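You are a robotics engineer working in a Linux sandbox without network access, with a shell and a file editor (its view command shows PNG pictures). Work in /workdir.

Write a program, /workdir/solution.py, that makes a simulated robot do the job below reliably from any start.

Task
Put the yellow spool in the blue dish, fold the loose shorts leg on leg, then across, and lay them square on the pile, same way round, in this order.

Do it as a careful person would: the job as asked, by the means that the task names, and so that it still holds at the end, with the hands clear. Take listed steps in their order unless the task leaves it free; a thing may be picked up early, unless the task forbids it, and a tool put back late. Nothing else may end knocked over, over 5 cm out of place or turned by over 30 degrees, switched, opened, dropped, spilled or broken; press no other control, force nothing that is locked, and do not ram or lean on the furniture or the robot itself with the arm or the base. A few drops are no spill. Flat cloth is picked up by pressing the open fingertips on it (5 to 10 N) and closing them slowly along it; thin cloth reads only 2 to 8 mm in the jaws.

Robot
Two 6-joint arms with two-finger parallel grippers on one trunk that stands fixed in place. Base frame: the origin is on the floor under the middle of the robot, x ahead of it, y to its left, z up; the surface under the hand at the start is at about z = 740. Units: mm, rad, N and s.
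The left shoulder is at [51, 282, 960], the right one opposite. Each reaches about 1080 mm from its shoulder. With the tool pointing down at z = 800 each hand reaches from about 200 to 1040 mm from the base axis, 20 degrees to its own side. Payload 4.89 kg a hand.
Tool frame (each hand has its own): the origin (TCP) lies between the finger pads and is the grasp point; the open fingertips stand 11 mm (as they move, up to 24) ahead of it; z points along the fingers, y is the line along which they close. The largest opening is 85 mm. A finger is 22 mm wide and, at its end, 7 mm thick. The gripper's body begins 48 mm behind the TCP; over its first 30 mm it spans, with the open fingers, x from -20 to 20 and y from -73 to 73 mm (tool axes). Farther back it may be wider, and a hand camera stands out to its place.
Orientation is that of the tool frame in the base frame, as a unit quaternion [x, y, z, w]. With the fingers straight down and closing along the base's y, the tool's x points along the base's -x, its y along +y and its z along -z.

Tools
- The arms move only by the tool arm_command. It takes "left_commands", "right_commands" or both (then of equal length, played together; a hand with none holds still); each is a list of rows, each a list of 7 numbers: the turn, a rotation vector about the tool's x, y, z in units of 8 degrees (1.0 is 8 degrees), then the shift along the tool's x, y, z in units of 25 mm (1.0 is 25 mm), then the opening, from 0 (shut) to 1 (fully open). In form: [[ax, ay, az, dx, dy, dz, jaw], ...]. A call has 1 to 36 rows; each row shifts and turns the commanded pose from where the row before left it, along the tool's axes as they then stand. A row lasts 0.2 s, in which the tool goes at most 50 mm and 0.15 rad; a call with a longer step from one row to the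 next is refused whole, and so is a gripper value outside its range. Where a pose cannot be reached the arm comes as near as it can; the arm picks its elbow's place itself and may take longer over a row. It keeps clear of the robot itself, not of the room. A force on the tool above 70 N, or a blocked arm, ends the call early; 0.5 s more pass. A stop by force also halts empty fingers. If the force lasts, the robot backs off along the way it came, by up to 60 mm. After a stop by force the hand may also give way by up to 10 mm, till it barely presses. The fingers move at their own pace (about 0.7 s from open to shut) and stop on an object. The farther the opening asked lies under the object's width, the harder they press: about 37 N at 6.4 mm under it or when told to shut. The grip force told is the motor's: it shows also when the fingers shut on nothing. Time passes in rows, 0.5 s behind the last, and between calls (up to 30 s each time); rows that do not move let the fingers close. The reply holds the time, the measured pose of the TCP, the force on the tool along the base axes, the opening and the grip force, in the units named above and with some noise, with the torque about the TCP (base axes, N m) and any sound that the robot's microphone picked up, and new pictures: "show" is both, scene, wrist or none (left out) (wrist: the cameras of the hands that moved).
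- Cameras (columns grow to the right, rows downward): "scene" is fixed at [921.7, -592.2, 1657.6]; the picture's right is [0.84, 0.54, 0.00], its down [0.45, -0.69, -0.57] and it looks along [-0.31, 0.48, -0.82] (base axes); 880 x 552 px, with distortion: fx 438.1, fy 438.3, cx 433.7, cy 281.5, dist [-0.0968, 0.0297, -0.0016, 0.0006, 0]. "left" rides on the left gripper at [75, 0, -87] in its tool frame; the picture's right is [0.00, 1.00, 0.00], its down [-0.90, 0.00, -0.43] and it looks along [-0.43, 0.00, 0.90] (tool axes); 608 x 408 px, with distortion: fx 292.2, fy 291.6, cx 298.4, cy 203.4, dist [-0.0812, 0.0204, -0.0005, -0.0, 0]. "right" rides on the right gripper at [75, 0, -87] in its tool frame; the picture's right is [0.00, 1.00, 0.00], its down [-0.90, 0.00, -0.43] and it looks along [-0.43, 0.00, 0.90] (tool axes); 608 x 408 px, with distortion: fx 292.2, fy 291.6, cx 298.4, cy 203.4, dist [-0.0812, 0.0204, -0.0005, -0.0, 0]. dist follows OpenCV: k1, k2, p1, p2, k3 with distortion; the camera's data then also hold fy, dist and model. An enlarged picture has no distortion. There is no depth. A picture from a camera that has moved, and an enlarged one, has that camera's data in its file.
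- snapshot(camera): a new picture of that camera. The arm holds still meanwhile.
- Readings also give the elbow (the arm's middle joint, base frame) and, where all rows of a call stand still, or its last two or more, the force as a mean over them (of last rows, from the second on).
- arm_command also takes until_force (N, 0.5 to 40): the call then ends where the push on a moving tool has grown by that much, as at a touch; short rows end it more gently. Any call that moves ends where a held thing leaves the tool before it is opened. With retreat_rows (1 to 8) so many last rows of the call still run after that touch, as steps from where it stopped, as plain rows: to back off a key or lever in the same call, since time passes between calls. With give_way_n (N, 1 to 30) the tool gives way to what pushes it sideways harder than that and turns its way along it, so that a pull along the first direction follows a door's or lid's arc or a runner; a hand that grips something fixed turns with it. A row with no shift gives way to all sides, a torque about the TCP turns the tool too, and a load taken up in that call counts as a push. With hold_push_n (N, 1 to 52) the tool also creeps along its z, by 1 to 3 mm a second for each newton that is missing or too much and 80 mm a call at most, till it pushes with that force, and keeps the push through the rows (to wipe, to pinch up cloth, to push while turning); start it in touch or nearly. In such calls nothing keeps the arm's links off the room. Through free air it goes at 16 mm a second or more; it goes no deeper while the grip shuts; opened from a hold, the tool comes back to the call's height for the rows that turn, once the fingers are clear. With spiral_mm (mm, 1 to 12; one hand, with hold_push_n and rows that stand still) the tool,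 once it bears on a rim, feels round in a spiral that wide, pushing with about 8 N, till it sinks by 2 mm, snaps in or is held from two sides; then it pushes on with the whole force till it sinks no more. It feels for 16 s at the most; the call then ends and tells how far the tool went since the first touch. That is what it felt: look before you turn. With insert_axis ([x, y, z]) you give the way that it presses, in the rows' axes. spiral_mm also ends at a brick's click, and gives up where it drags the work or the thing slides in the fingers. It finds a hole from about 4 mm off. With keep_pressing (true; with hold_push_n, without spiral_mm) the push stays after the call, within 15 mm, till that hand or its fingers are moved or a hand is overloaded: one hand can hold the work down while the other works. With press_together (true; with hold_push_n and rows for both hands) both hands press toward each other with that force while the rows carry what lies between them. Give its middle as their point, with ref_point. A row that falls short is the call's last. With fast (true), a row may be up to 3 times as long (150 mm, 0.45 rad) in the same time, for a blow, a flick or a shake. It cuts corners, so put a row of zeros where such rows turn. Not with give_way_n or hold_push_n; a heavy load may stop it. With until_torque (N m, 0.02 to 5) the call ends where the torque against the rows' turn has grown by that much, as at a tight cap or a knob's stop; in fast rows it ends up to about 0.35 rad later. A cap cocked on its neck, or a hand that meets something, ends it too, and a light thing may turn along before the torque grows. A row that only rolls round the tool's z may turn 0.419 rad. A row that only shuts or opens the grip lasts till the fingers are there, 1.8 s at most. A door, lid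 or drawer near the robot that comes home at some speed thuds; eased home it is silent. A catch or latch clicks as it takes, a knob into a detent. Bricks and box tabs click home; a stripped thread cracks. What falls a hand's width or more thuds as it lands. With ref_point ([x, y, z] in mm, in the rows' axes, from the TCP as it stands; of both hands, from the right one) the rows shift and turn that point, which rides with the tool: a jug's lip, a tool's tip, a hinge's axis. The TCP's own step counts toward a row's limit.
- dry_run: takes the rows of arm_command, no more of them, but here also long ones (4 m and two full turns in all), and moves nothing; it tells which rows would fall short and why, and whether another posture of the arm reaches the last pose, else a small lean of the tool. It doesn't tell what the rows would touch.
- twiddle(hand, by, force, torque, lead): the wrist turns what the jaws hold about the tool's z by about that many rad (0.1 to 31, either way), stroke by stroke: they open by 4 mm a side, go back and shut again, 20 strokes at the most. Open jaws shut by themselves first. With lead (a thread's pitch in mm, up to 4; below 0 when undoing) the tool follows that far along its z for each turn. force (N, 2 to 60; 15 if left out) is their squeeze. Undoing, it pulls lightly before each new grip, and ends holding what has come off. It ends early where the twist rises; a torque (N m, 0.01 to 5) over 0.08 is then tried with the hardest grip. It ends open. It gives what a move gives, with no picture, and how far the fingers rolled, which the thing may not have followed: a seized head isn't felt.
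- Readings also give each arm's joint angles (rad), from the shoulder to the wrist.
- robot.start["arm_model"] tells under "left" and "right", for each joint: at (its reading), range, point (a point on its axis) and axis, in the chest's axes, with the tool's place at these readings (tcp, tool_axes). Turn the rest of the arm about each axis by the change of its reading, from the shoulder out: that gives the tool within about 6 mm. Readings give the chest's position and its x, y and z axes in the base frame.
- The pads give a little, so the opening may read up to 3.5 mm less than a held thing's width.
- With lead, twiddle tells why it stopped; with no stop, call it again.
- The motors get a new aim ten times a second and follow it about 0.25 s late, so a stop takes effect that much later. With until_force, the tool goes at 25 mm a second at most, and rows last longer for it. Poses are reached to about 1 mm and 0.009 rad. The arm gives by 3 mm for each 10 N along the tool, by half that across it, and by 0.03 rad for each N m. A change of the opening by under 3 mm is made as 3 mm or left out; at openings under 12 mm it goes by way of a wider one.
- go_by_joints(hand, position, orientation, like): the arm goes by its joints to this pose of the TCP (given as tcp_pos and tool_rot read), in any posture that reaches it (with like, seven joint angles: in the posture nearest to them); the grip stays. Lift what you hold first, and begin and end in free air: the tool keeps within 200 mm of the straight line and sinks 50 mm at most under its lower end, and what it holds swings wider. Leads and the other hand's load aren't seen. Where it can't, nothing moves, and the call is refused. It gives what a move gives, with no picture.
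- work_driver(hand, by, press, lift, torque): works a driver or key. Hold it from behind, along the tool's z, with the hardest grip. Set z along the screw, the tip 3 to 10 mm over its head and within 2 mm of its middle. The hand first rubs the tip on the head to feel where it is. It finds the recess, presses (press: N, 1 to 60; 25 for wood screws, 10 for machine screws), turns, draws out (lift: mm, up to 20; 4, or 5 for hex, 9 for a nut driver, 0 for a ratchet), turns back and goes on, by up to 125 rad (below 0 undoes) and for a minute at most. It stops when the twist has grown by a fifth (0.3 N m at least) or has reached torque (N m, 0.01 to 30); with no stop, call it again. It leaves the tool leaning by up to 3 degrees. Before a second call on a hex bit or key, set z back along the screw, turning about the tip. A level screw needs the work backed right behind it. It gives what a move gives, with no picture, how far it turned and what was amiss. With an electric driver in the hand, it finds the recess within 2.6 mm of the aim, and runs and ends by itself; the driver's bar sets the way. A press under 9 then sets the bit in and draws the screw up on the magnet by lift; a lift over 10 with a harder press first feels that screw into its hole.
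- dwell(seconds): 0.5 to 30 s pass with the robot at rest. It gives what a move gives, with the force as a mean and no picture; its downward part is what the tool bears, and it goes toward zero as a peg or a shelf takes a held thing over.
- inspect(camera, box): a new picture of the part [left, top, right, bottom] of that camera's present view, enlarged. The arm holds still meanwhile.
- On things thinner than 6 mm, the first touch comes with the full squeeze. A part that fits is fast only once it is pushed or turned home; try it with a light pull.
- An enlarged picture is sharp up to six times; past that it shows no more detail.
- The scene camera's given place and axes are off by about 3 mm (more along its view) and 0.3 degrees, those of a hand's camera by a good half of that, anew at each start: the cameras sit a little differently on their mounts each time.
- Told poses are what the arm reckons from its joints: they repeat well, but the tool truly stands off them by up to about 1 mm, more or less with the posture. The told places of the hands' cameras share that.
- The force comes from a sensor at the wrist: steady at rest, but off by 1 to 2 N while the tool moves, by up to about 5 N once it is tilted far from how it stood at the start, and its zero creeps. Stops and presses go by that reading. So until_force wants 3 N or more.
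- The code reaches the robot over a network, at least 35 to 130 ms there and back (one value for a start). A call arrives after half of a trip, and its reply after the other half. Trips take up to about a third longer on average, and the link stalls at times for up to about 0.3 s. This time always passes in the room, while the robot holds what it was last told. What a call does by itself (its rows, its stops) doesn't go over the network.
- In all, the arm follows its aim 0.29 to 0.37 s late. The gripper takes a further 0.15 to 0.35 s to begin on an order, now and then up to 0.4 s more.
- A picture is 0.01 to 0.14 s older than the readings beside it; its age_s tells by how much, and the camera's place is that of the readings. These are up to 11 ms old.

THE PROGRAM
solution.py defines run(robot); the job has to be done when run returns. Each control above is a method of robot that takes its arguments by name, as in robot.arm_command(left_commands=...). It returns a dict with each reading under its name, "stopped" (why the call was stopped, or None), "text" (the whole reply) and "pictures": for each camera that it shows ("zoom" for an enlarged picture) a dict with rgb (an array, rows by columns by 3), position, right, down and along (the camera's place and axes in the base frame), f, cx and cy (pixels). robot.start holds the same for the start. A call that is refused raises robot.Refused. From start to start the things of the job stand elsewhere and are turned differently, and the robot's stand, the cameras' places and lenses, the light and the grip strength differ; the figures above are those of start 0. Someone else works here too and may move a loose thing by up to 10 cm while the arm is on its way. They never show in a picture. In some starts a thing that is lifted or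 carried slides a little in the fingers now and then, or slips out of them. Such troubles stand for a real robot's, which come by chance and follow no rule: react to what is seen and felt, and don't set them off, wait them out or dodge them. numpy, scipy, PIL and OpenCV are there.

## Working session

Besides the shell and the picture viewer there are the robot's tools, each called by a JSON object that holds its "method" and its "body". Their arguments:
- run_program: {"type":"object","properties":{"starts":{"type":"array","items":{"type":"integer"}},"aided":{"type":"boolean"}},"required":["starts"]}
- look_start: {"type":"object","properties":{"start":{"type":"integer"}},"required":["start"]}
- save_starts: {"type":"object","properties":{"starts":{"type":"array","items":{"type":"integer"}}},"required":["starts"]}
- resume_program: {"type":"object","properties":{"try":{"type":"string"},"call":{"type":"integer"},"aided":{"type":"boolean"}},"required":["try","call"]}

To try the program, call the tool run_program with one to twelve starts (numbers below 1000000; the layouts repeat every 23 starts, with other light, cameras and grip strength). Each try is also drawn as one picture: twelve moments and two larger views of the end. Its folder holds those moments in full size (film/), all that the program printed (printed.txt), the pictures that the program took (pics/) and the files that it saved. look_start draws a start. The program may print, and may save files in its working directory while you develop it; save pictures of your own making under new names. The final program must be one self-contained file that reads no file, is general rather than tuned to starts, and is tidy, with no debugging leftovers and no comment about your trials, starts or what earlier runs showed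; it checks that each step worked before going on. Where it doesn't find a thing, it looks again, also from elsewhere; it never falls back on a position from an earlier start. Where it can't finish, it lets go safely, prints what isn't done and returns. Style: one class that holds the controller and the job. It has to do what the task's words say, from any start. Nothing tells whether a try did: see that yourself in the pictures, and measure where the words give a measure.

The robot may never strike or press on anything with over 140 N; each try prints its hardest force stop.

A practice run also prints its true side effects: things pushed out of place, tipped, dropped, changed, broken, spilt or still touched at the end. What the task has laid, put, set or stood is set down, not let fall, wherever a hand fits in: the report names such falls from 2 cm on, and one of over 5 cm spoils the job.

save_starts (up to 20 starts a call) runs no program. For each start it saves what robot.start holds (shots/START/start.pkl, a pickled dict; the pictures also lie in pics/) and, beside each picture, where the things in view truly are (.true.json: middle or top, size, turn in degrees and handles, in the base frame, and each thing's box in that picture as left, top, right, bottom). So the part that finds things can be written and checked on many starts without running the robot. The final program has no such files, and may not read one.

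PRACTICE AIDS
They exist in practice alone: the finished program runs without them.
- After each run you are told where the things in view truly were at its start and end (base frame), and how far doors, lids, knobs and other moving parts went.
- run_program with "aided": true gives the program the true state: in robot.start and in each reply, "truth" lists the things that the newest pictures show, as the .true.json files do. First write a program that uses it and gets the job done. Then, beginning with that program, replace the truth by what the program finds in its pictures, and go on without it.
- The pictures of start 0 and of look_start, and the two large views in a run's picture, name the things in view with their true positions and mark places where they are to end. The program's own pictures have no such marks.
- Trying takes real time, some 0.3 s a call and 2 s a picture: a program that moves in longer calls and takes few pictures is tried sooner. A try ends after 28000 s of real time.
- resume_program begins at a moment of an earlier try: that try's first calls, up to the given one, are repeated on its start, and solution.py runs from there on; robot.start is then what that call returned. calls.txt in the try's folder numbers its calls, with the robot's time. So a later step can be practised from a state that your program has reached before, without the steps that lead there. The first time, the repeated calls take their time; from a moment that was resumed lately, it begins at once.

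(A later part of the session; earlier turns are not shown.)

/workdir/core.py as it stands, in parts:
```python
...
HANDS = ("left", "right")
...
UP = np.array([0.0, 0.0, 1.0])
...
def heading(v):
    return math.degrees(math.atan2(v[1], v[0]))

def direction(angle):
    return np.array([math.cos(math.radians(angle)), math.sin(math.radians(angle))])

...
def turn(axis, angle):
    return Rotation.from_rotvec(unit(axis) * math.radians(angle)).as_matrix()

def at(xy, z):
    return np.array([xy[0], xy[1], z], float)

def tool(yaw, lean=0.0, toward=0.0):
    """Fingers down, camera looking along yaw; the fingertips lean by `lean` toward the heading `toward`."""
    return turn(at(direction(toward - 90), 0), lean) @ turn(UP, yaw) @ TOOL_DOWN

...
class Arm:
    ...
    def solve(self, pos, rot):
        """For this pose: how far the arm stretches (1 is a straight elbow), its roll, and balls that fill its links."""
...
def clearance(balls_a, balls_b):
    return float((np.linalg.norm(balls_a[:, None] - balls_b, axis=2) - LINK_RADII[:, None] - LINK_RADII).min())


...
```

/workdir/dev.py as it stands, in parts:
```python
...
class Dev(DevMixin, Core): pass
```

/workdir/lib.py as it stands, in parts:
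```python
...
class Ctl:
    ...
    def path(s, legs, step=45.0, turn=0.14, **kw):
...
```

View /workdir/v/a.jpg

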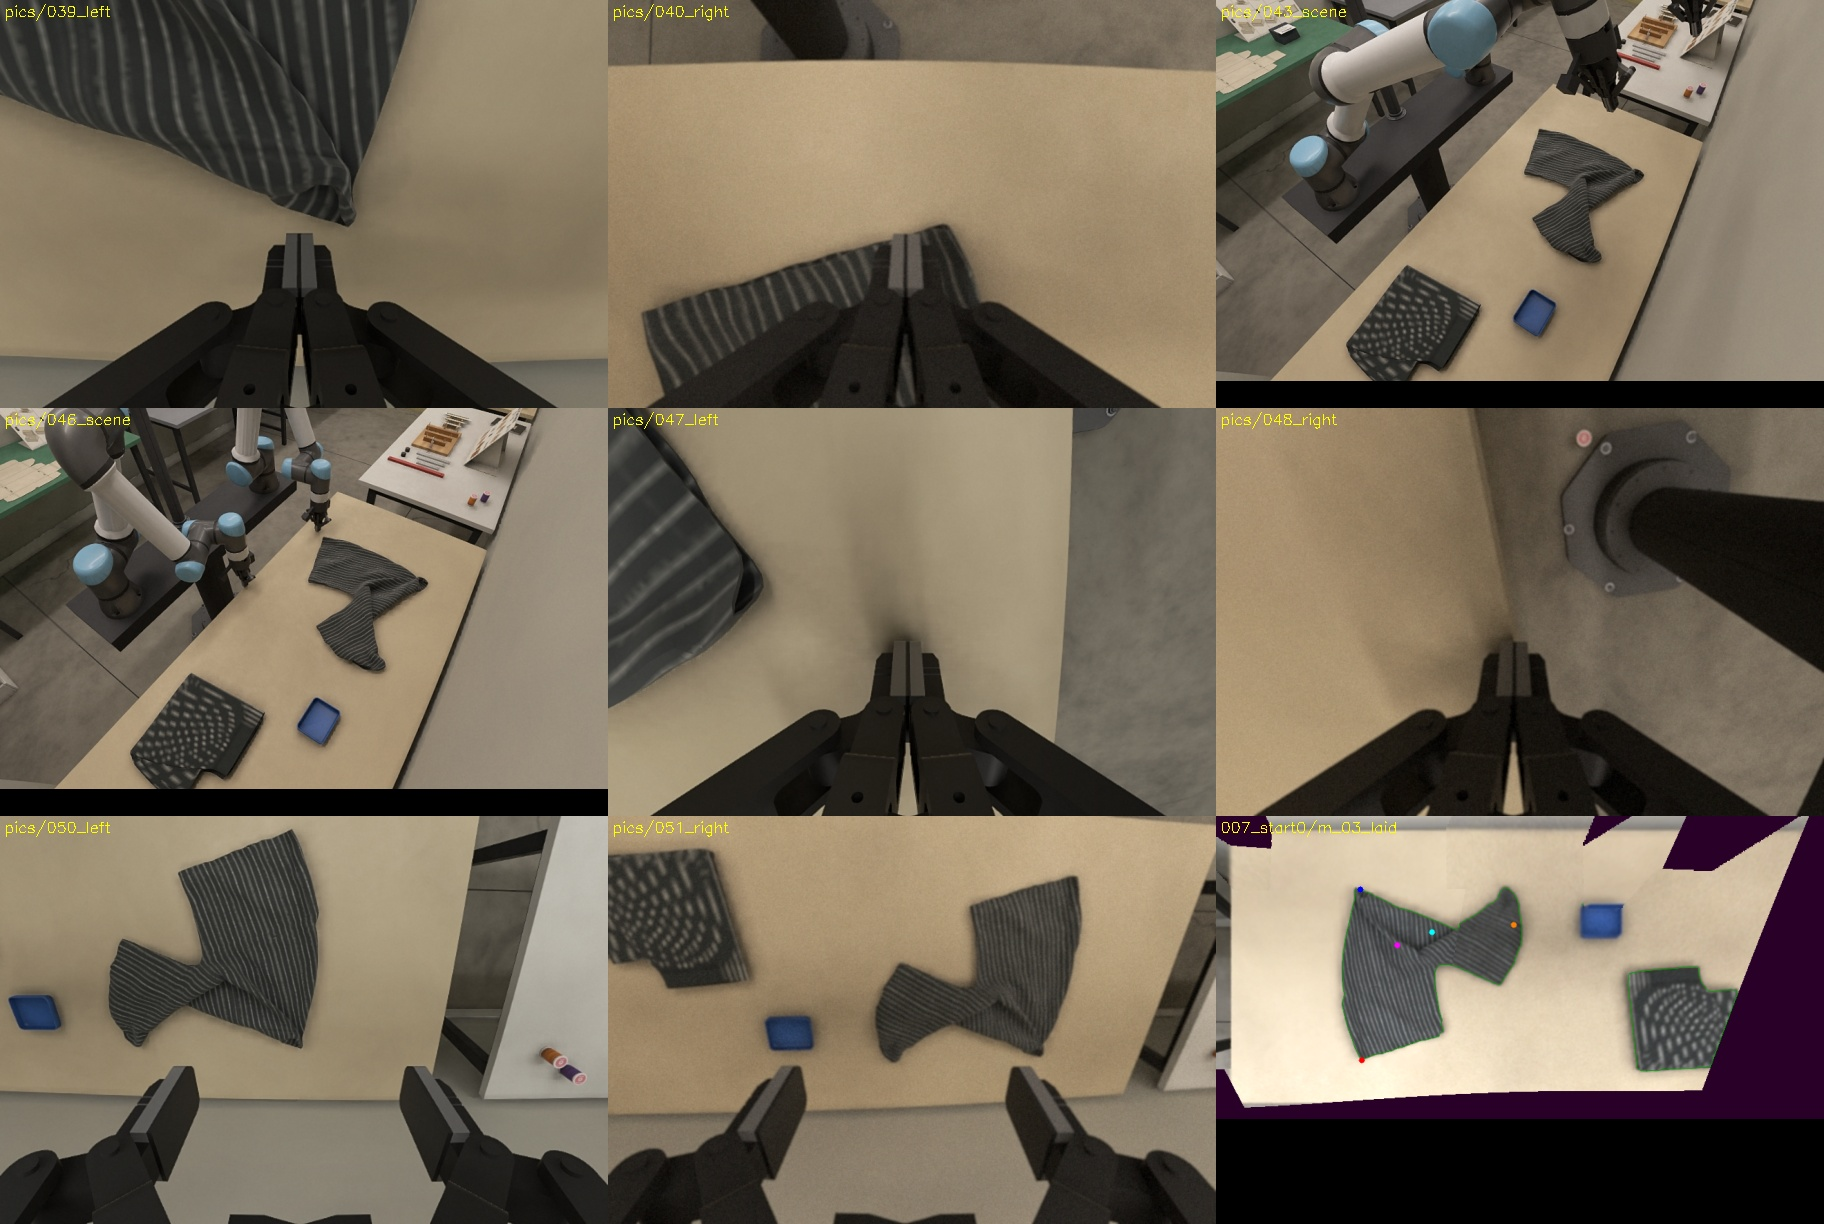

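```bash
cd /workdir; cat > solution.py <<'EOF'
import sys, re
sys.path.insert(0, "/workdir")
from dev import *
def rows(p, R, track):
    out = []
    for q, Q in track:
        out.append([*map(float, np.degrees(Rotation.from_matrix(R.T @ Q).as_rotvec()) / 8), *map(float, R.T @ (q - p) / 25), 0.5]); p, R = q, Q
    return out
def run(robot):
    c = Dev(robot); rng = np.random.default_rng(int(robot.start["left_tcp_pos"][0])); res = []
    t = time.time()
    while time.time() - t < 150 and len(res) < 400:
        goal = {}
        for h in HANDS:
            while True:
                p = np.array([rng.uniform(280, 1000), rng.uniform(-600, 550), 780 if rng.random() < .7 else rng.uniform(780, 1300)]); yaw = rng.uniform(-150, 150)
                R = tool(yaw, rng.choice([0, 0, 15, 30, 45]), heading(p[:2]-c.arms[h].base[:2]) + rng.uniform(-40, 40)); s = c.arms[h].solve(p, R)
                if 0.3 < s[0] < .98 and s[1] < 140: break
            goal[h] = (p, R, s[2])
        cl = clearance(goal["left"][2], goal["right"][2])
        if not -20 < cl < 100: continue
        tr = {}
        for h in HANDS:
            p, R, _ = goal[h]; b = c.arms[h].base[:2]; v = p[:2]-b; a = heading(v); a0 = 25 if h == "left" else -25
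            a1 = max(a, a0) if h == "left" else min(a, a0)
            tr[h] = [(at(b + np.linalg.norm(v)*direction(x), p[2]), turn(UP, x-a) @ R) for x in np.linspace(a1, a, 24)]
        r = robot.dry_run(**{h+"_commands": rows(*c.aim[h], tr[h]) for h in HANDS})
        res.append((tr, r["text"]))
    pickle.dump(res, open("res.pkl", "wb"))
    print(len(res), {k: v for k, v in r.items() if k != "pictures"})
EOF
```

```text
(no output)
```

{"method": "run_program", "body": {"starts": [7]}}

```text
start 7: the program ran to its end; ended at 14 s after 164 calls; force stops 0; side effects: none; picture: runs/008_start7/film.png
truly, at the start (base frame, mm): yellow spool middle [759.0, -353.0, 758.0], turned -121.0 degrees; fold dish top [898.0, -620.0, 744.0], turned -90.0 degrees; loose pinstripe shorts middle [673.0, -33.0, 776.0], its own corners (two of the hem, then the upper outer ends) [[628.0, -10.0, 741.0], [606.0, -126.0, 741.0], [710.0, -163.0, 744.0], [767.0, -24.0, 742.0]], the middle of its top edge [675.0, -111.0, 741.0], 17% lying open; folded pinstripe shorts middle [604.0, -709.0, 764.0], turned -88.0 degrees; folded pinstripe shorts middle [585.0, -723.0, 748.0], turned -91.0 degrees
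truly, at the end (base frame, mm): yellow spool middle [759.0, -353.0, 758.0], turned -121.0 degrees; fold dish top [898.0, -620.0, 744.0], turned -90.0 degrees; loose pinstripe shorts middle [673.0, -33.0, 776.0], its own corners (two of the hem, then the upper outer ends) [[628.0, -10.0, 741.0], [606.0, -126.0, 741.0], [710.0, -163.0, 744.0], [767.0, -24.0, 742.0]], the middle of its top edge [675.0, -111.0, 741.0], 17% lying open; folded pinstripe shorts middle [604.0, -709.0, 764.0], turned -88.0 degrees; folded pinstripe shorts middle [585.0, -723.0, 748.0], turned -91.0 degrees
164 {'stopped': None, 'text': 'every row is in reach', 'every row is in reach': ''}
```

```bash
cd /workdir; ls; ls runs; cat core.py
```

```text
__pycache__
core.py
dev.py
lib.py
off.py
pics
runs
sheet.py
shots
solution.py
start0
t1.py
t2.py
t3.py
v
003_start0
004_start0
005_start0
005_start1
005_start4
005_start6
006_start1
006_start10
006_start12
006_start17
006_start19
006_start2
006_start21
006_start22
006_start3
006_start6
006_start7
006_start8
007_start0
008_start7
import math
import cv2
import numpy as np
from scipy import ndimage
from scipy.spatial.transform import Rotation

HANDS = ("left", "right")
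OTHER = {"left": "right", "right": "left"}
UP = np.array([0.0, 0.0, 1.0])
TOOL_DOWN = np.diag([-1.0, 1.0, -1.0])
FULL_GAP = 85.0
TIP_OPEN, TIP_SHUT = 11.0, 24.0
CAMERA_AT = np.array([75.0, 0.0, -87.0])
SPOOL_WIDTH = 35.0
CELL = 2.0
MAP_X, MAP_Y = (100.0, 1260.0), (-1360.0, 900.0)
GRID = np.dstack(np.meshgrid(np.arange(*MAP_X, CELL), np.arange(*MAP_Y, CELL), indexing="ij"))


def unit(v):
    v = np.asarray(v, float)
    return v / max(np.linalg.norm(v), 1e-9)

def dist(a, b):
    return float(np.linalg.norm(np.asarray(a, float) - np.asarray(b, float)))

def heading(v):
    return math.degrees(math.atan2(v[1], v[0]))

def direction(angle):
    return np.array([math.cos(math.radians(angle)), math.sin(math.radians(angle))])

def wrap(angle, period=360.0):
    return (angle + period / 2) % period - period / 2

def turn(axis, angle):
    return Rotation.from_rotvec(unit(axis) * math.radians(angle)).as_matrix()

def at(xy, z):
    return np.array([xy[0], xy[1], z], float)

def tool(yaw, lean=0.0, toward=0.0):
    """Fingers down, camera looking along yaw; the fingertips lean by `lean` toward the heading `toward`."""
    return turn(at(direction(toward - 90), 0), lean) @ turn(UP, yaw) @ TOOL_DOWN

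def cell(p):
    return (np.asarray(p, float)[..., :2] - (MAP_X[0], MAP_Y[0])) / CELL

def world(c):
    return np.asarray(c, float) * CELL + (MAP_X[0], MAP_Y[0])

def disc(r):
    n = 2 * int(round(r / CELL)) + 1
    return cv2.getStructuringElement(cv2.MORPH_ELLIPSE, (n, n))

def morph(mask, op, r):
    return cv2.morphologyEx(mask.astype(np.uint8), op, disc(r)) > 0

def project(pic, points):
    d = np.asarray(points, np.float32) - np.float32(pic["position"])
    depth = d @ np.float32(pic["along"])
    safe = np.maximum(depth, 1.0)
    x, y = d @ np.float32(pic["right"]) / safe, d @ np.float32(pic["down"]) / safe
    x, y = np.clip(x, -2.2, 2.2), np.clip(y, -2.2, 2.2)
    k1, k2, p1, p2, k3 = (float(k) for k in pic.get("dist", np.zeros(5)))
    r2 = x * x + y * y
    s = 1 + r2 * (k1 + r2 * (k2 + r2 * k3))
    u = pic["f"] * (x * s + 2 * p1 * x * y + p2 * (r2 + 2 * x * x)) + pic["cx"]
    v = pic.get("fy", pic["f"]) * (y * s + p1 * (r2 + 2 * y * y) + 2 * p2 * x * y) + pic["cy"]
    return u, v, depth

def back_project(pic, pixels, z):
    K = np.array([[pic["f"], 0, pic["cx"]], [0, pic.get("fy", pic["f"]), pic["cy"]], [0, 0, 1]])
    n = cv2.undistortPoints(np.asarray(pixels, float).reshape(-1, 1, 2), K, np.asarray(pic.get("dist", np.zeros(5)), float))[:, 0]
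    rays = n[:, :1] * pic["right"] + n[:, 1:] * pic["down"] + pic["along"]
    return pic["position"] + rays * ((z - pic["position"][2]) / rays[:, 2:])


class Arm:
    def __init__(self, model, chest):
        self.m = {k: np.array(v, float) for k, v in model.items()}
        self.chest = np.array(chest, float)
        p, a = self.m["point"], self.m["axis"]
        self.base = p[0] + self.chest
        self.offset = float((p[5] - p[0]) @ a[1])
        across = lambda v: np.linalg.norm(v - a[1] * (v @ a[1]))
        self.upper = across(p[3] - p[1])
        self.length = self.upper + across(p[4] - p[3])
        self.wrist = across(p[6] - p[5] - a[6] * ((p[6] - p[5]) @ a[6]))
        self.hand = abs(float((self.m["tcp"] - p[5]) @ a[6]))

    def chain(self, angles):
        R, t, pts = np.eye(3), self.chest.copy(), []
        for p, a, q in zip(self.m["point"], self.m["axis"], np.array(angles) - self.m["at"]):
            pts.append(R @ p + t)
            step = Rotation.from_rotvec(a * q).as_matrix()
            R, t = R @ step, t + R @ (p - step @ p)
        return pts, R @ self.m["tcp"] + t

    def solve(self, pos, rot):
        """For this pose: how far the arm stretches (1 is a straight elbow), its roll, and balls that fill its links."""
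        z = rot[:, 2]
        w = pos - self.hand * z - self.base
        r = max(math.hypot(w[0], w[1]), abs(self.offset) + 1)
        swing = math.atan2(w[1], w[0]) - math.asin(self.offset / r)
        out = np.array([math.cos(swing), math.sin(swing), 0.0])
        side = np.array([-out[1], out[0], 0.0])
        n = unit((z @ out) * UP - z[2] * out)
        w1 = w - self.wrist * n
        span = math.hypot(w1 @ out, w1[2])
        fore = self.length - self.upper
        rise = math.atan2(w1[2], w1 @ out) + math.acos(max(-1, min(1, (span ** 2 + self.upper ** 2 - fore ** 2) / (2 * span * self.upper))))
        elbow = self.upper * (math.cos(rise) * out + math.sin(rise) * UP)
        inward, tip = side * self.offset, pos - self.base
        ends = np.array([(inward, elbow + inward), (elbow + inward, elbow), (elbow, w1 - inward), (w1 - 1.4 * inward, w1), (w1 - 55 * n, w),
                         (w - 55 * z, tip - 90 * z), (tip - 50 * z - 40 * rot[:, 1], tip - 50 * z + 40 * rot[:, 1]), (tip - 50 * z, tip), (tip - 90 * z, tip + rot @ CAMERA_AT)])
        balls = self.base + (ends[:, :1] + (ends[:, 1:] - ends[:, :1]) * np.linspace(0, 1, 7)[:, None]).reshape(-1, 3)
        roll = math.degrees(math.acos(max(-1, min(1, -rot[:, 0] @ n))))
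        return span / self.length, roll, balls

    def stretch(self, pos, rot):
        return self.solve(pos, rot)[0]


LINK_RADII = np.repeat([62.0, 62, 48, 46, 46, 44, 28, 25, 26], 7)

def clearance(balls_a, balls_b):
    return float((np.linalg.norm(balls_a[:, None] - balls_b, axis=2) - LINK_RADII[:, None] - LINK_RADII).min())


class Core:
    def __init__(self, robot):
        self.robot = robot
        self.state = dict(robot.start)
        self.z = 740.0
        self.arms = {h: Arm(self.model()[h], self.state["chest position"]) for h in HANDS}
        self.aim, self.jaw = {}, {}
        for h in HANDS:
            self.aim[h] = self.measured(h)
            self.jaw[h] = 0.0 if self.state[h + "_gripper_force"] > 10 else min(1.0, self.gap(h) / FULL_GAP)
        self.table = None

    def model(self):
        return self.robot.start["arm_model"]

    def note(self, *a):
        pass

    def keep(self, name, thing):
        pass

    def measured(self, h):
        return np.array(self.state[h + "_tcp_pos"], float), Rotation.from_quat(self.state[h + "_tool_rot"]).as_matrix()

    def pos(self, h):
        return self.aim[h][0].copy()

    def rot(self, h):
        return self.aim[h][1]

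    def gap(self, h):
        return self.state[h + "_finger_gap"]

    def force(self, h):
        return np.array(self.state[h + "_wrist_force"], float)

    def command(self, tracks, **options):
        rows = {}
        for h, track in tracks.items():
            p, R = self.aim[h]
            rows[h + "_commands"] = []
            for q, Q, jaw in track:
                spin = np.degrees(Rotation.from_matrix(R.T @ Q).as_rotvec()) / 8
                rows[h + "_commands"].append([*map(float, spin), *map(float, R.T @ (q - p) / 25), float(np.clip(jaw, 0, 1))])
                p, R = q, Q
        reply = self.robot.arm_command(**rows, **options)
        self.state.update(reply)
        arrived = not reply["stopped"]
        for h, track in tracks.items():
            p, R = self.measured(h)
            q, Q, self.jaw[h] = track[-1]
            short = f"{h} hand out of reach" in reply["text"]
            self.lag = getattr(self, "lag", {}); self.lag[h] = round(dist(p, q), 1)
            if reply["stopped"] or short or "hold_push_n" in options or dist(p, q) > 12:
                self.aim[h] = (p, R)
                arrived = arrived and dist(p, q) < 12
            else:
                self.aim[h] = (q, Q)
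        self.note("cmd", len(track), options, {h: (np.round(self.measured(h)[0]).astype(int).tolist(), self.lag[h], "gap", self.gap(h), "F", self.force(h).tolist()) for h in tracks}, reply["stopped"] or "",
                  [l for l in reply["text"].split("\n") if l.split(":")[0] not in reply or "reach" in l] if not arrived else "")
        return arrived

    def move(self, *legs, **options):
        """Each leg maps hands to (position, rotation, jaw), None keeping a part; 'step' is mm a row, 'rows' a least count."""
        hands = [h for h in HANDS if any(h in leg for leg in legs)]
        now = {h: (*self.aim[h], self.jaw[h]) for h in hands}
        tracks = {h: [] for h in hands}
        for leg in legs:
            goal, spin, n = {}, {}, leg.get("rows", 1)
            for h in hands:
                given = (*leg.get(h, ()), None, None, None)
                goal[h] = tuple(old if new is None else new for old, new in zip(now[h], given))
                spin[h] = Rotation.from_matrix(now[h][1].T @ goal[h][1]).as_rotvec()
                n = max(n, math.ceil(dist(goal[h][0], now[h][0]) / leg.get("step", 48)), math.ceil(np.linalg.norm(spin[h]) / leg.get("turn", 0.145)))
            for h in hands:
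                for t in np.arange(1, n + 1) / n:
                    tracks[h].append((now[h][0] + t * (goal[h][0] - now[h][0]), now[h][1] @ Rotation.from_rotvec(spin[h] * t).as_matrix(),
                                      now[h][2] + t * (goal[h][2] - now[h][2])))
            now = goal
        total = len(tracks[hands[0]])
        arrived = True
        for i in range(0, total, 36):
            arrived = self.command({h: t[i:i + 36] for h, t in tracks.items()}, **options)
            if self.state["stopped"]:
                break
        return arrived

    # ---- seeing
    def picture(self, camera):
        reply = self.robot.snapshot(camera=camera)
        self.truth = reply.get("truth")
        pic = dict(reply["pictures"][camera])
        pic["clear"] = self.clear_pixels(camera, pic)
        return pic

    def clear_pixels(self, camera, pic):
        rows, cols = pic["rgb"].shape[:2]
        hidden = np.zeros((rows, cols), np.uint8)
        for h in HANDS:
            joints, tcp = self.arms[h].chain(self.state[h + "_joint angles"])
            R = self.measured(h)[1]
            links = [(joints[0], joints[3], 85), (joints[3], joints[4], 70)]
            if h != camera:
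                links += [(joints[4], joints[5], 70), (joints[5], joints[6] + 100 * -R[:, 2], 70), (joints[6] - 110 * R[:, 2], tcp - 80 * R[:, 2], 60),
                          (tcp - 70 * R[:, 2] - 45 * R[:, 1], tcp - 70 * R[:, 2] + 45 * R[:, 1], 35), (tcp - 90 * R[:, 2], tcp + R @ CAMERA_AT, 35)]
                links += [(tcp - 60 * R[:, 2] + s * 45 * R[:, 1], tcp + 10 * R[:, 2] + s * (self.gap(h) / 2 + 6) * R[:, 1], 20) for s in (-1, 1)]
            for a, b, radius in links:
                u, v, depth = project(pic, np.linspace(a, b, 14))
                for x, y, d in zip(u, v, depth):
                    if d > 40:
                        slant = 1 + ((x - pic["cx"]) ** 2 + (y - pic["cy"]) ** 2) / pic["f"] ** 2 / 2
                        if slant < 3:
                            cv2.circle(hidden, (int(x), int(y)), int(radius * slant * pic["f"] / d), 1, -1)
        if camera in HANDS:
            p, R = self.measured(camera)
            half = self.gap(camera) / 2
            tip = TIP_SHUT + 3 if half < 38 else TIP_OPEN + 4
            for s in (-1, 1):
                finger = [(x, s * y, z) for x in (-14, 14) for y in (half - 3, half + 13) for z in (tip, -25)]
                link = [(x, s * y, z) for x in (-18, 18) for y, z in ((half + 4, -15), (half + 28, -15), (80, -48), (half / 2 + 8, -60), (80, -60))]
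                for part in (finger, link):
                    u, v, _ = project(pic, p + np.array(part) @ R.T)
                    cv2.fillConvexPoly(hidden, cv2.convexHull(np.int32(np.c_[u, v])), 1)
            hidden[int(rows * 0.96):] = 1
        hidden[:2], hidden[:, :2], hidden[:, -2:] = 1, 1, 1
        return hidden == 0

    def tinted(self, pic):
        """The picture with the table's colour scaled to one."""
        rgb = cv2.GaussianBlur(pic["rgb"].astype(np.float32), (0, 0), 0.7)
        sample = rgb[::3, ::3][pic["clear"][::3, ::3]]
        warmth = sample[:, 0] - sample[:, 2]
        colour = np.median(sample[warmth > 0.75 * np.percentile(warmth, 90)], axis=0)
        return rgb / colour, (rgb[..., 0] - rgb[..., 2]) / (colour[0] - colour[2])

    def chart(self, pics, height=3.0):
        """Top view at this height over the table: colours, warmth (1 on bare table) and what was seen."""
        points = np.dstack([GRID, np.full(GRID.shape[:2], self.z + height)])
        colour = np.ones(GRID.shape[:2] + (3,), np.float32)
        warmth = np.ones(GRID.shape[:2], np.float32)
        best = np.full(GRID.shape[:2], np.inf, np.float32)
        for pic in pics:
            u, v, depth = project(pic, points)
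            u, v = u.astype(np.float32), v.astype(np.float32)
            seen = (cv2.remap(pic["clear"].astype(np.uint8), u, v, cv2.INTER_NEAREST) > 0) & (depth > 30)
            offset = np.linalg.norm(GRID - pic["position"][:2], axis=2)
            cost = np.hypot(offset * 1.5, pic["position"][2] - self.z)
            use = seen & (cost < best)
            tint, warm = self.tinted(pic)
            colour[use], warmth[use] = cv2.remap(tint, u, v, cv2.INTER_LINEAR)[use], cv2.remap(warm, u, v, cv2.INTER_LINEAR)[use]
            best[use] = cost[use]
        return colour, warmth, np.isfinite(best)

    def view_pose(self, h, target, height):
        """A pose whose camera has the target in the middle of what the fingers leave free."""
        base = self.arms[h].base[:2]
        for back in np.arange(0, 600, 20.0):
            eye = at(target + back * unit(base - np.asarray(target)), self.z + height)
            ray = unit(at(target, self.z) - eye)
            side = unit(np.cross(UP, [1.0, 0, 0]) - ray * ray[1])
            R = np.column_stack([np.cross(side, ray), side, ray]) @ turn([0, 1, 0], 10)
            p = eye - R @ CAMERA_AT
            if self.arms[h].stretch(p, R) < 0.975:
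                break
        return p, R

    def find_table(self, view):
        colour, warmth, seen = view
        bare = morph(seen & (warmth > 0.6), cv2.MORPH_OPEN, 10)
        labels, n = ndimage.label(bare)
        bare = labels == 1 + np.argmax(ndimage.sum(bare, labels, range(1, n + 1)))
        rows, cols = np.where(bare.sum(1) > 0.3 * bare.sum(1).max())[0], np.where(bare.sum(0) > 0.3 * bare.sum(0).max())[0]
        self.table = np.array([world([rows[0], cols[0]]), world([rows[-1], cols[-1]])])
        return self.table

    def on_table(self, margin):
        return np.all((GRID > self.table[0] + margin) & (GRID < self.table[1] - margin), axis=2)

    def cloth_mask(self, view):
        colour, warmth, seen = view
        grey = seen & (warmth < 0.42) & (colour.mean(2) < 0.85) & self.on_table(8)
        blue = morph((colour[..., 2] > 2.6 * colour[..., 0]) & (colour[..., 2] > 0.4), cv2.MORPH_OPEN, 4)
        grey &= ~morph(blue, cv2.MORPH_DILATE, 10)
        return morph(morph(grey, cv2.MORPH_OPEN, 2), cv2.MORPH_CLOSE, 3)

    def blobs(self, mask, least):
        labels, n = ndimage.label(mask)
        sizes = np.bincount(labels.ravel())[1:] * CELL ** 2
        return [labels == i + 1 for i in np.argsort(-sizes) if sizes[i] >= least]

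    # ---- gripping
    def grip_pose(self, h, p, closing, prefer=None):
        """The most upright reachable rotation for a grip at p that closes along the heading `closing`."""
        out = heading(p[:2] - self.arms[h].base[:2])
        around = out if prefer is None else prefer
        yaw = around + wrap(closing - 90 - around, 180)
        for lean in range(0, 55, 5):
            R = tool(yaw, lean, out)
            if self.arms[h].stretch(p, R) < 0.98:
                break
        return R

    def pinch(self, spots, opening=50.0, push=7.0, rest=0.0):
        """spots maps hands to (xy, rotation)."""
        jaw = opening / FULL_GAP
        self.move({h: (at(xy, self.z + rest + 70), R, jaw) for h, (xy, R) in spots.items()},
                  {"step": 22, **{h: (at(xy, self.z + rest + 28),) for h, (xy, R) in spots.items()}})
        self.move({"rows": 4, **{h: () for h in spots}}, {"rows": 7, **{h: (None, None, 0.0) for h in spots}}, {"rows": 1}, hold_push_n=push)

    # ---- the spool
    def colour_blob(self, pic, kind, near=None):
        """Pixels of the yellow or blue thing on the table in this picture, or None."""
        tint, _ = self.tinted(pic)
        r, g, b = np.moveaxis(tint, 2, 0)
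        hit = (b < 0.55 * r) & (g > 0.7 * r) & (r > 0.35) if kind == "yellow" else (b > 2.6 * r) & (b > 0.35)
        hit = cv2.morphologyEx((hit & pic["clear"]).astype(np.uint8), cv2.MORPH_OPEN, np.ones((3, 3), np.uint8))
        n, labels, stats, middles = cv2.connectedComponentsWithStats(hit)
        best, most = None, 250.0 if kind == "yellow" else 2500.0
        for i in range(1, n):
            p = back_project(pic, middles[i], self.z + 18)[0]
            area = stats[i, cv2.CC_STAT_AREA] * (((p - pic["position"]) @ pic["along"]) / pic["f"]) ** 2
            if area > most and np.all(p[:2] > self.table[0]) and np.all(p[:2] < self.table[1]):
                best, most = labels == i, area
        return best

    def spot_spool(self, pic):
        """Middle and axis heading of the spool."""
        thread = self.colour_blob(pic, "yellow")
        if thread is None:
            return None
        z = self.z + SPOOL_WIDTH / 2
        body = back_project(pic, np.argwhere(thread)[:, ::-1], z)[:, :2]
        tint, _ = self.tinted(pic)
        ends = back_project(pic, np.argwhere((tint[..., 2] > 1.17 * tint[..., 0]) & (tint[..., 0] > 0.7) & pic["clear"])[:, ::-1], z)[:, :2] if True else None
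        ends = ends[np.linalg.norm(ends - body.mean(0), axis=1) < 40]
        spread = (ends if len(ends) > 20 else body) - body.mean(0)
        return body.mean(0), heading(np.linalg.eigh(spread.T @ spread)[1][:, 1])

    def spot_dish(self, pic):
        """Middle and long-side heading of the dish, and whether all of it shows."""
        blue = self.colour_blob(pic, "blue")
        if blue is None:
            return None
        whole = pic["clear"][cv2.dilate(blue.astype(np.uint8), np.ones((5, 5), np.uint8)) > 0].all()
        middle, size, angle = cv2.minAreaRect(back_project(pic, np.argwhere(blue)[:, ::-1], self.z + 16)[:, :2].astype(np.float32))
        return np.array(middle), angle + (90 if size[1] > size[0] else 0), whole

    def options(self, h, points, yaws, costs=None, leans=(0, 12, 24, 36, -12, -24, -36, -48), limit=0.985):
        """Reachable rotations for a hand that visits these points, level-fingered: (cost, rotation, balls at the first point)."""
        found = []
        for yaw, cost in zip(yaws, costs or [0] * len(yaws)):
            for lean in leans:
                R = tool(yaw, lean, yaw)
                solved = [self.arms[h].solve(p, R) for p in points]
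                if all(0.3 < s[0] < limit and s[1] < 150 for s in solved):
                    found.append((cost + abs(lean) / 12 + solved[0][1] / 90, R, solved[0][2]))
        return sorted(found, key=lambda o: o[0])

    def pair(self, left, right, room=25.0):
        """The cheapest pair of options that keeps the arms apart, as (cost, left rotation, right rotation), or None."""
        pairs = sorted(((a[0] + b[0], i, j) for i, a in enumerate(left[:24]) for j, b in enumerate(right[:24])))
        for cost, i, j in pairs[:250]:
            if clearance(left[i][2], right[j][2]) > room:
                return cost, left[i][1], right[j][1]
        return None

    def carry_rot(self, h, p, yaw):
        """The rotation nearest to upright, with this yaw, that reaches p."""
        out = heading(p[:2] - self.arms[h].base[:2])
        for lean in range(0, 85, 3):
            R = tool(yaw, lean, out)
            if self.arms[h].stretch(p, R) < 0.975:
                break
        return R
```

```bash
cd /workdir; cat dev.py off.py; cat solution.py; echo ------; cat runs/006_start0/solution.py 2>/dev/null || ls runs/006*; echo -----; cat runs/007*/solution.py | head -200
```

```text
import time, pickle, os, json
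from core import *
import core
class DevMixin:
    def model(self):
        return self.robot.start.get("arm_model") or pickle.load(open("/workdir/shots/0/start.pkl","rb"))["arm_model"]
    t0 = time.time(); count = 0
    def note(self, *a):
        with open("log.txt", "a") as f: print(f"[{time.time()-self.t0:5.0f} {self.state['clock']:6.1f}]", *a, file=f)
    def true_cloth(self):
        for t in getattr(self, "truth", None) or []:
            if t["name"].startswith("loose"): return t
    def show(self, name, view, mask=None, marks=()):
        colour, warmth, seen = view
        im = np.clip(colour*np.float32([200,185,160])*1.15, 0, 255).astype(np.uint8); im[~seen] = (40,0,40)
        im = np.ascontiguousarray(im[..., ::-1])
        if mask is not None:
            cs,_ = cv2.findContours(mask.astype(np.uint8), cv2.RETR_LIST, cv2.CHAIN_APPROX_NONE); cv2.drawContours(im, cs, -1, (0,160,0), 1)
        for m in marks:
            c = cell(m); cv2.drawMarker(im, (int(c[1]), int(c[0])), (0,255,255), cv2.MARKER_CROSS, 12, 1)
        t = self.true_cloth()
        if t:
            for p, col in zip(t["own_corners"]+[t["neck"]], [(0,0,255),(0,128,255),(255,255,0),(255,0,0),(255,0,255)]):
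                c = cell(p); cv2.circle(im, (int(c[1]), int(c[0])), 4, col, -1)
            self.note("truth", name, t["own_corners"], t["neck"], t["lies_open"], t["top_z"])
        self.count += 1
        if self.table is not None:
            a, b = np.maximum(cell(self.table[0]-40).astype(int),0), cell(self.table[1]+40).astype(int); im = im[a[0]:b[0], a[1]:b[1]]
        cv2.imwrite(f"m_{self.count:02d}_{name}.png", im[::-1, ::-1])
    def keep(self, name, thing):
        self.count += 1
        pickle.dump({"thing": thing, "truth": getattr(self,"truth",None), "table": self.table, "state": {k:v for k,v in self.state.items() if k!="pictures"}}, open(f"k_{self.count:02d}_{name}.pkl","wb"))
class Dev(DevMixin, Core): pass
from dev import *
import glob
class _R: pass
def offline(cls=Dev):
    r=_R(); r.start=pickle.load(open("/workdir/shots/0/start.pkl","rb")); c=cls(r); c.note=lambda *a: None; return c
def load(c,f):
    k=pickle.load(open(f,"rb")); c.table=k["table"]; c.truth=k["truth"]; c.state.update(k["state"]); return k["thing"]
import sys, re
sys.path.insert(0, "/workdir")
from dev import *
def rows(p, R, track):
    out = []
    for q, Q in track:
        out.append([*map(float, np.degrees(Rotation.from_matrix(R.T @ Q).as_rotvec()) / 8), *map(float, R.T @ (q - p) / 25), 0.5]); p, R = q, Q
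    return out
def run(robot):
    c = Dev(robot); rng = np.random.default_rng(int(robot.start["left_tcp_pos"][0])); res = []
    t = time.time()
    while time.time() - t < 150 and len(res) < 400:
        goal = {}
        for h in HANDS:
            while True:
                p = np.array([rng.uniform(280, 1000), rng.uniform(-600, 550), 780 if rng.random() < .7 else rng.uniform(780, 1300)]); yaw = rng.uniform(-150, 150)
                R = tool(yaw, rng.choice([0, 0, 15, 30, 45]), heading(p[:2]-c.arms[h].base[:2]) + rng.uniform(-40, 40)); s = c.arms[h].solve(p, R)
                if 0.3 < s[0] < .98 and s[1] < 140: break
            goal[h] = (p, R, s[2])
        cl = clearance(goal["left"][2], goal["right"][2])
        if not -20 < cl < 100: continue
        tr = {}
        for h in HANDS:
            p, R, _ = goal[h]; b = c.arms[h].base[:2]; v = p[:2]-b; a = heading(v); a0 = 25 if h == "left" else -25
            a1 = max(a, a0) if h == "left" else min(a, a0)
            tr[h] = [(at(b + np.linalg.norm(v)*direction(x), p[2]), turn(UP, x-a) @ R) for x in np.linspace(a1, a, 24)]
        r = robot.dry_run(**{h+"_commands": rows(*c.aim[h], tr[h]) for h in HANDS})
        res.append((tr, r["text"]))
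    pickle.dump(res, open("res.pkl", "wb"))
    print(len(res), {k: v for k, v in r.items() if k != "pictures"})
------
runs/006_start1:
calls.txt
film
film.png
k_02_start.pkl
k_03_pile.pkl
k_04_spool.pkl
k_05_dish.pkl
k_06_placed.pkl
log.txt
m_01_start.png
pics
printed.txt
solution.py

runs/006_start10:
calls.txt
film
film.png
k_02_start.pkl
k_03_pile.pkl
k_04_spool.pkl
k_05_dish.pkl
k_06_placed.pkl
log.txt
m_01_start.png
pics
printed.txt
solution.py

runs/006_start12:
calls.txt
film
film.png
k_02_start.pkl
k_03_pile.pkl
k_04_spool.pkl
k_05_dish.pkl
k_06_placed.pkl
log.txt
m_01_start.png
pics
printed.txt
solution.py

runs/006_start17:
calls.txt
film
film.png
k_02_start.pkl
k_03_pile.pkl
k_04_spool.pkl
k_05_dish.pkl
k_06_placed.pkl
log.txt
m_01_start.png
pics
printed.txt
solution.py

runs/006_start19:
calls.txt
film
film.png
k_02_start.pkl
k_03_pile.pkl
k_04_spool.pkl
k_05_dish.pkl
k_06_placed.pkl
log.txt
m_01_start.png
pics
printed.txt
solution.py

runs/006_start2:
calls.txt
film
film.png
k_02_start.pkl
k_03_pile.pkl
k_04_spool.pkl
k_05_dish.pkl
k_06_placed.pkl
log.txt
m_01_start.png
pics
printed.txt
solution.py

runs/006_start21:
calls.txt
film
film.png
k_02_start.pkl
k_03_pile.pkl
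k_04_spool.pkl
k_05_dish.pkl
k_06_placed.pkl
log.txt
m_01_start.png
pics
printed.txt
solution.py

runs/006_start22:
calls.txt
film
film.png
k_02_start.pkl
k_03_pile.pkl
k_04_spool.pkl
k_05_dish.pkl
k_06_placed.pkl
log.txt
m_01_start.png
pics
printed.txt
solution.py

runs/006_start3:
calls.txt
film
film.png
k_02_start.pkl
k_03_pile.pkl
k_04_spool.pkl
k_05_dish.pkl
k_06_placed.pkl
log.txt
m_01_start.png
pics
printed.txt
solution.py

runs/006_start6:
calls.txt
film
film.png
k_02_start.pkl
k_03_pile.pkl
k_04_spool.pkl
k_05_dish.pkl
k_06_placed.pkl
log.txt
m_01_start.png
pics
printed.txt
solution.py

runs/006_start7:
calls.txt
film
film.png
k_02_start.pkl
k_03_pile.pkl
k_04_spool.pkl
k_05_dish.pkl
k_06_placed.pkl
log.txt
m_01_start.png
pics
printed.txt
solution.py

runs/006_start8:
calls.txt
film
film.png
k_02_start.pkl
k_03_pile.pkl
k_04_spool.pkl
k_05_dish.pkl
k_06_placed.pkl
log.txt
m_01_start.png
pics
printed.txt
solution.py
-----
import sys
sys.path.insert(0, "/workdir")
from dev import *
class Exp(Dev):
    def look(self, name, hands=HANDS):
        pics = [self.picture(h) for h in hands]
        v = self.chart(pics)
        m = self.cloth_mask(v); self.show(name, v, m); self.keep(name, pics)
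        return v, m
    def pinch2(self, spots, opening=46.0, push=7.0, rest=0.0):
        jaw = opening / FULL_GAP
        self.move({h: (at(xy, self.z + rest + 110), R, jaw) for h, (xy, R) in spots.items()},
                  {"step": 28, **{h: (at(xy, self.z + rest + 26),) for h, (xy, R) in spots.items()}})
        self.move({"rows": 2, **{h: () for h in spots}}, {"rows": 3, **{h: (None, None, 0.0) for h in spots}}, hold_push_n=push)
    def a(self):
        self.table = np.array([[348, -950.], [1106, 650]])
        self.look("start")
        W, H = np.array([942., 291]), np.array([471., 287]); e = unit(H - W); n = np.array([-e[1], e[0]])
        pw, ph = W + 22*e + 18*n, H - 22*e + 18*n
        yaws = [heading(e) + 90*k for k in range(4)]
        best = self.pair(self.options("left", [at(pw, 765)], yaws, [0, 1, 0, 1]), self.options("right", [at(ph, 765)], yaws, [0, 1, 0, 1]))
        self.note(pw, ph, best)
        self.move({"left": (at(pw, 900), best[1]), "right": (at(ph - (0, 200), 1000), best[2])})
        self.pinch2({"left": (pw, best[1]), "right": (ph, best[2])})
        self.picture("left"); self.picture("right")
        span = dist(pw, ph); yl, yr = heading(-best[1][:, 0]), heading(-best[2][:, 0]); a0 = heading(pw - ph)
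        def both(mid, z, a, **kw):
            leg = dict(kw)
            for h, s, y in (("left", 1, yl), ("right", -1, yr)):
                p = at(np.array(mid) + s*span/2*direction(a), z); leg[h] = (p, self.carry_rot(h, p, y + a - a0))
            return leg
        self.move({"left": (at(pw, 800),), "right": (at(ph, 800),), "step": 20}, both((700, 220), 950, 30), both((740, 150), 1150, 65), both((850, 120), 1300, 80))
        self.picture("scene"); self.note(self.true_cloth())
        self.move(both((900, 120), 1240, 80), both((420, 120), 800, 80, step=30), both((385, 120), 770, 80, step=15), {"rows": 1})
        self.picture("scene"); self.picture("left"); self.picture("right")
        self.move({"left": (None, None, 0.35), "right": (None, None, 0.35)}, {h: (self.pos(h) + 80*UP,) for h in HANDS},
                  {"left": (*self.view_pose("left", np.array([680, 300.]), 650), 1.0), "right": (*self.view_pose("right", np.array([620, -80.]), 680), 1.0)})
        self.look("laid")
def run(robot):
    Exp(robot).a()
```

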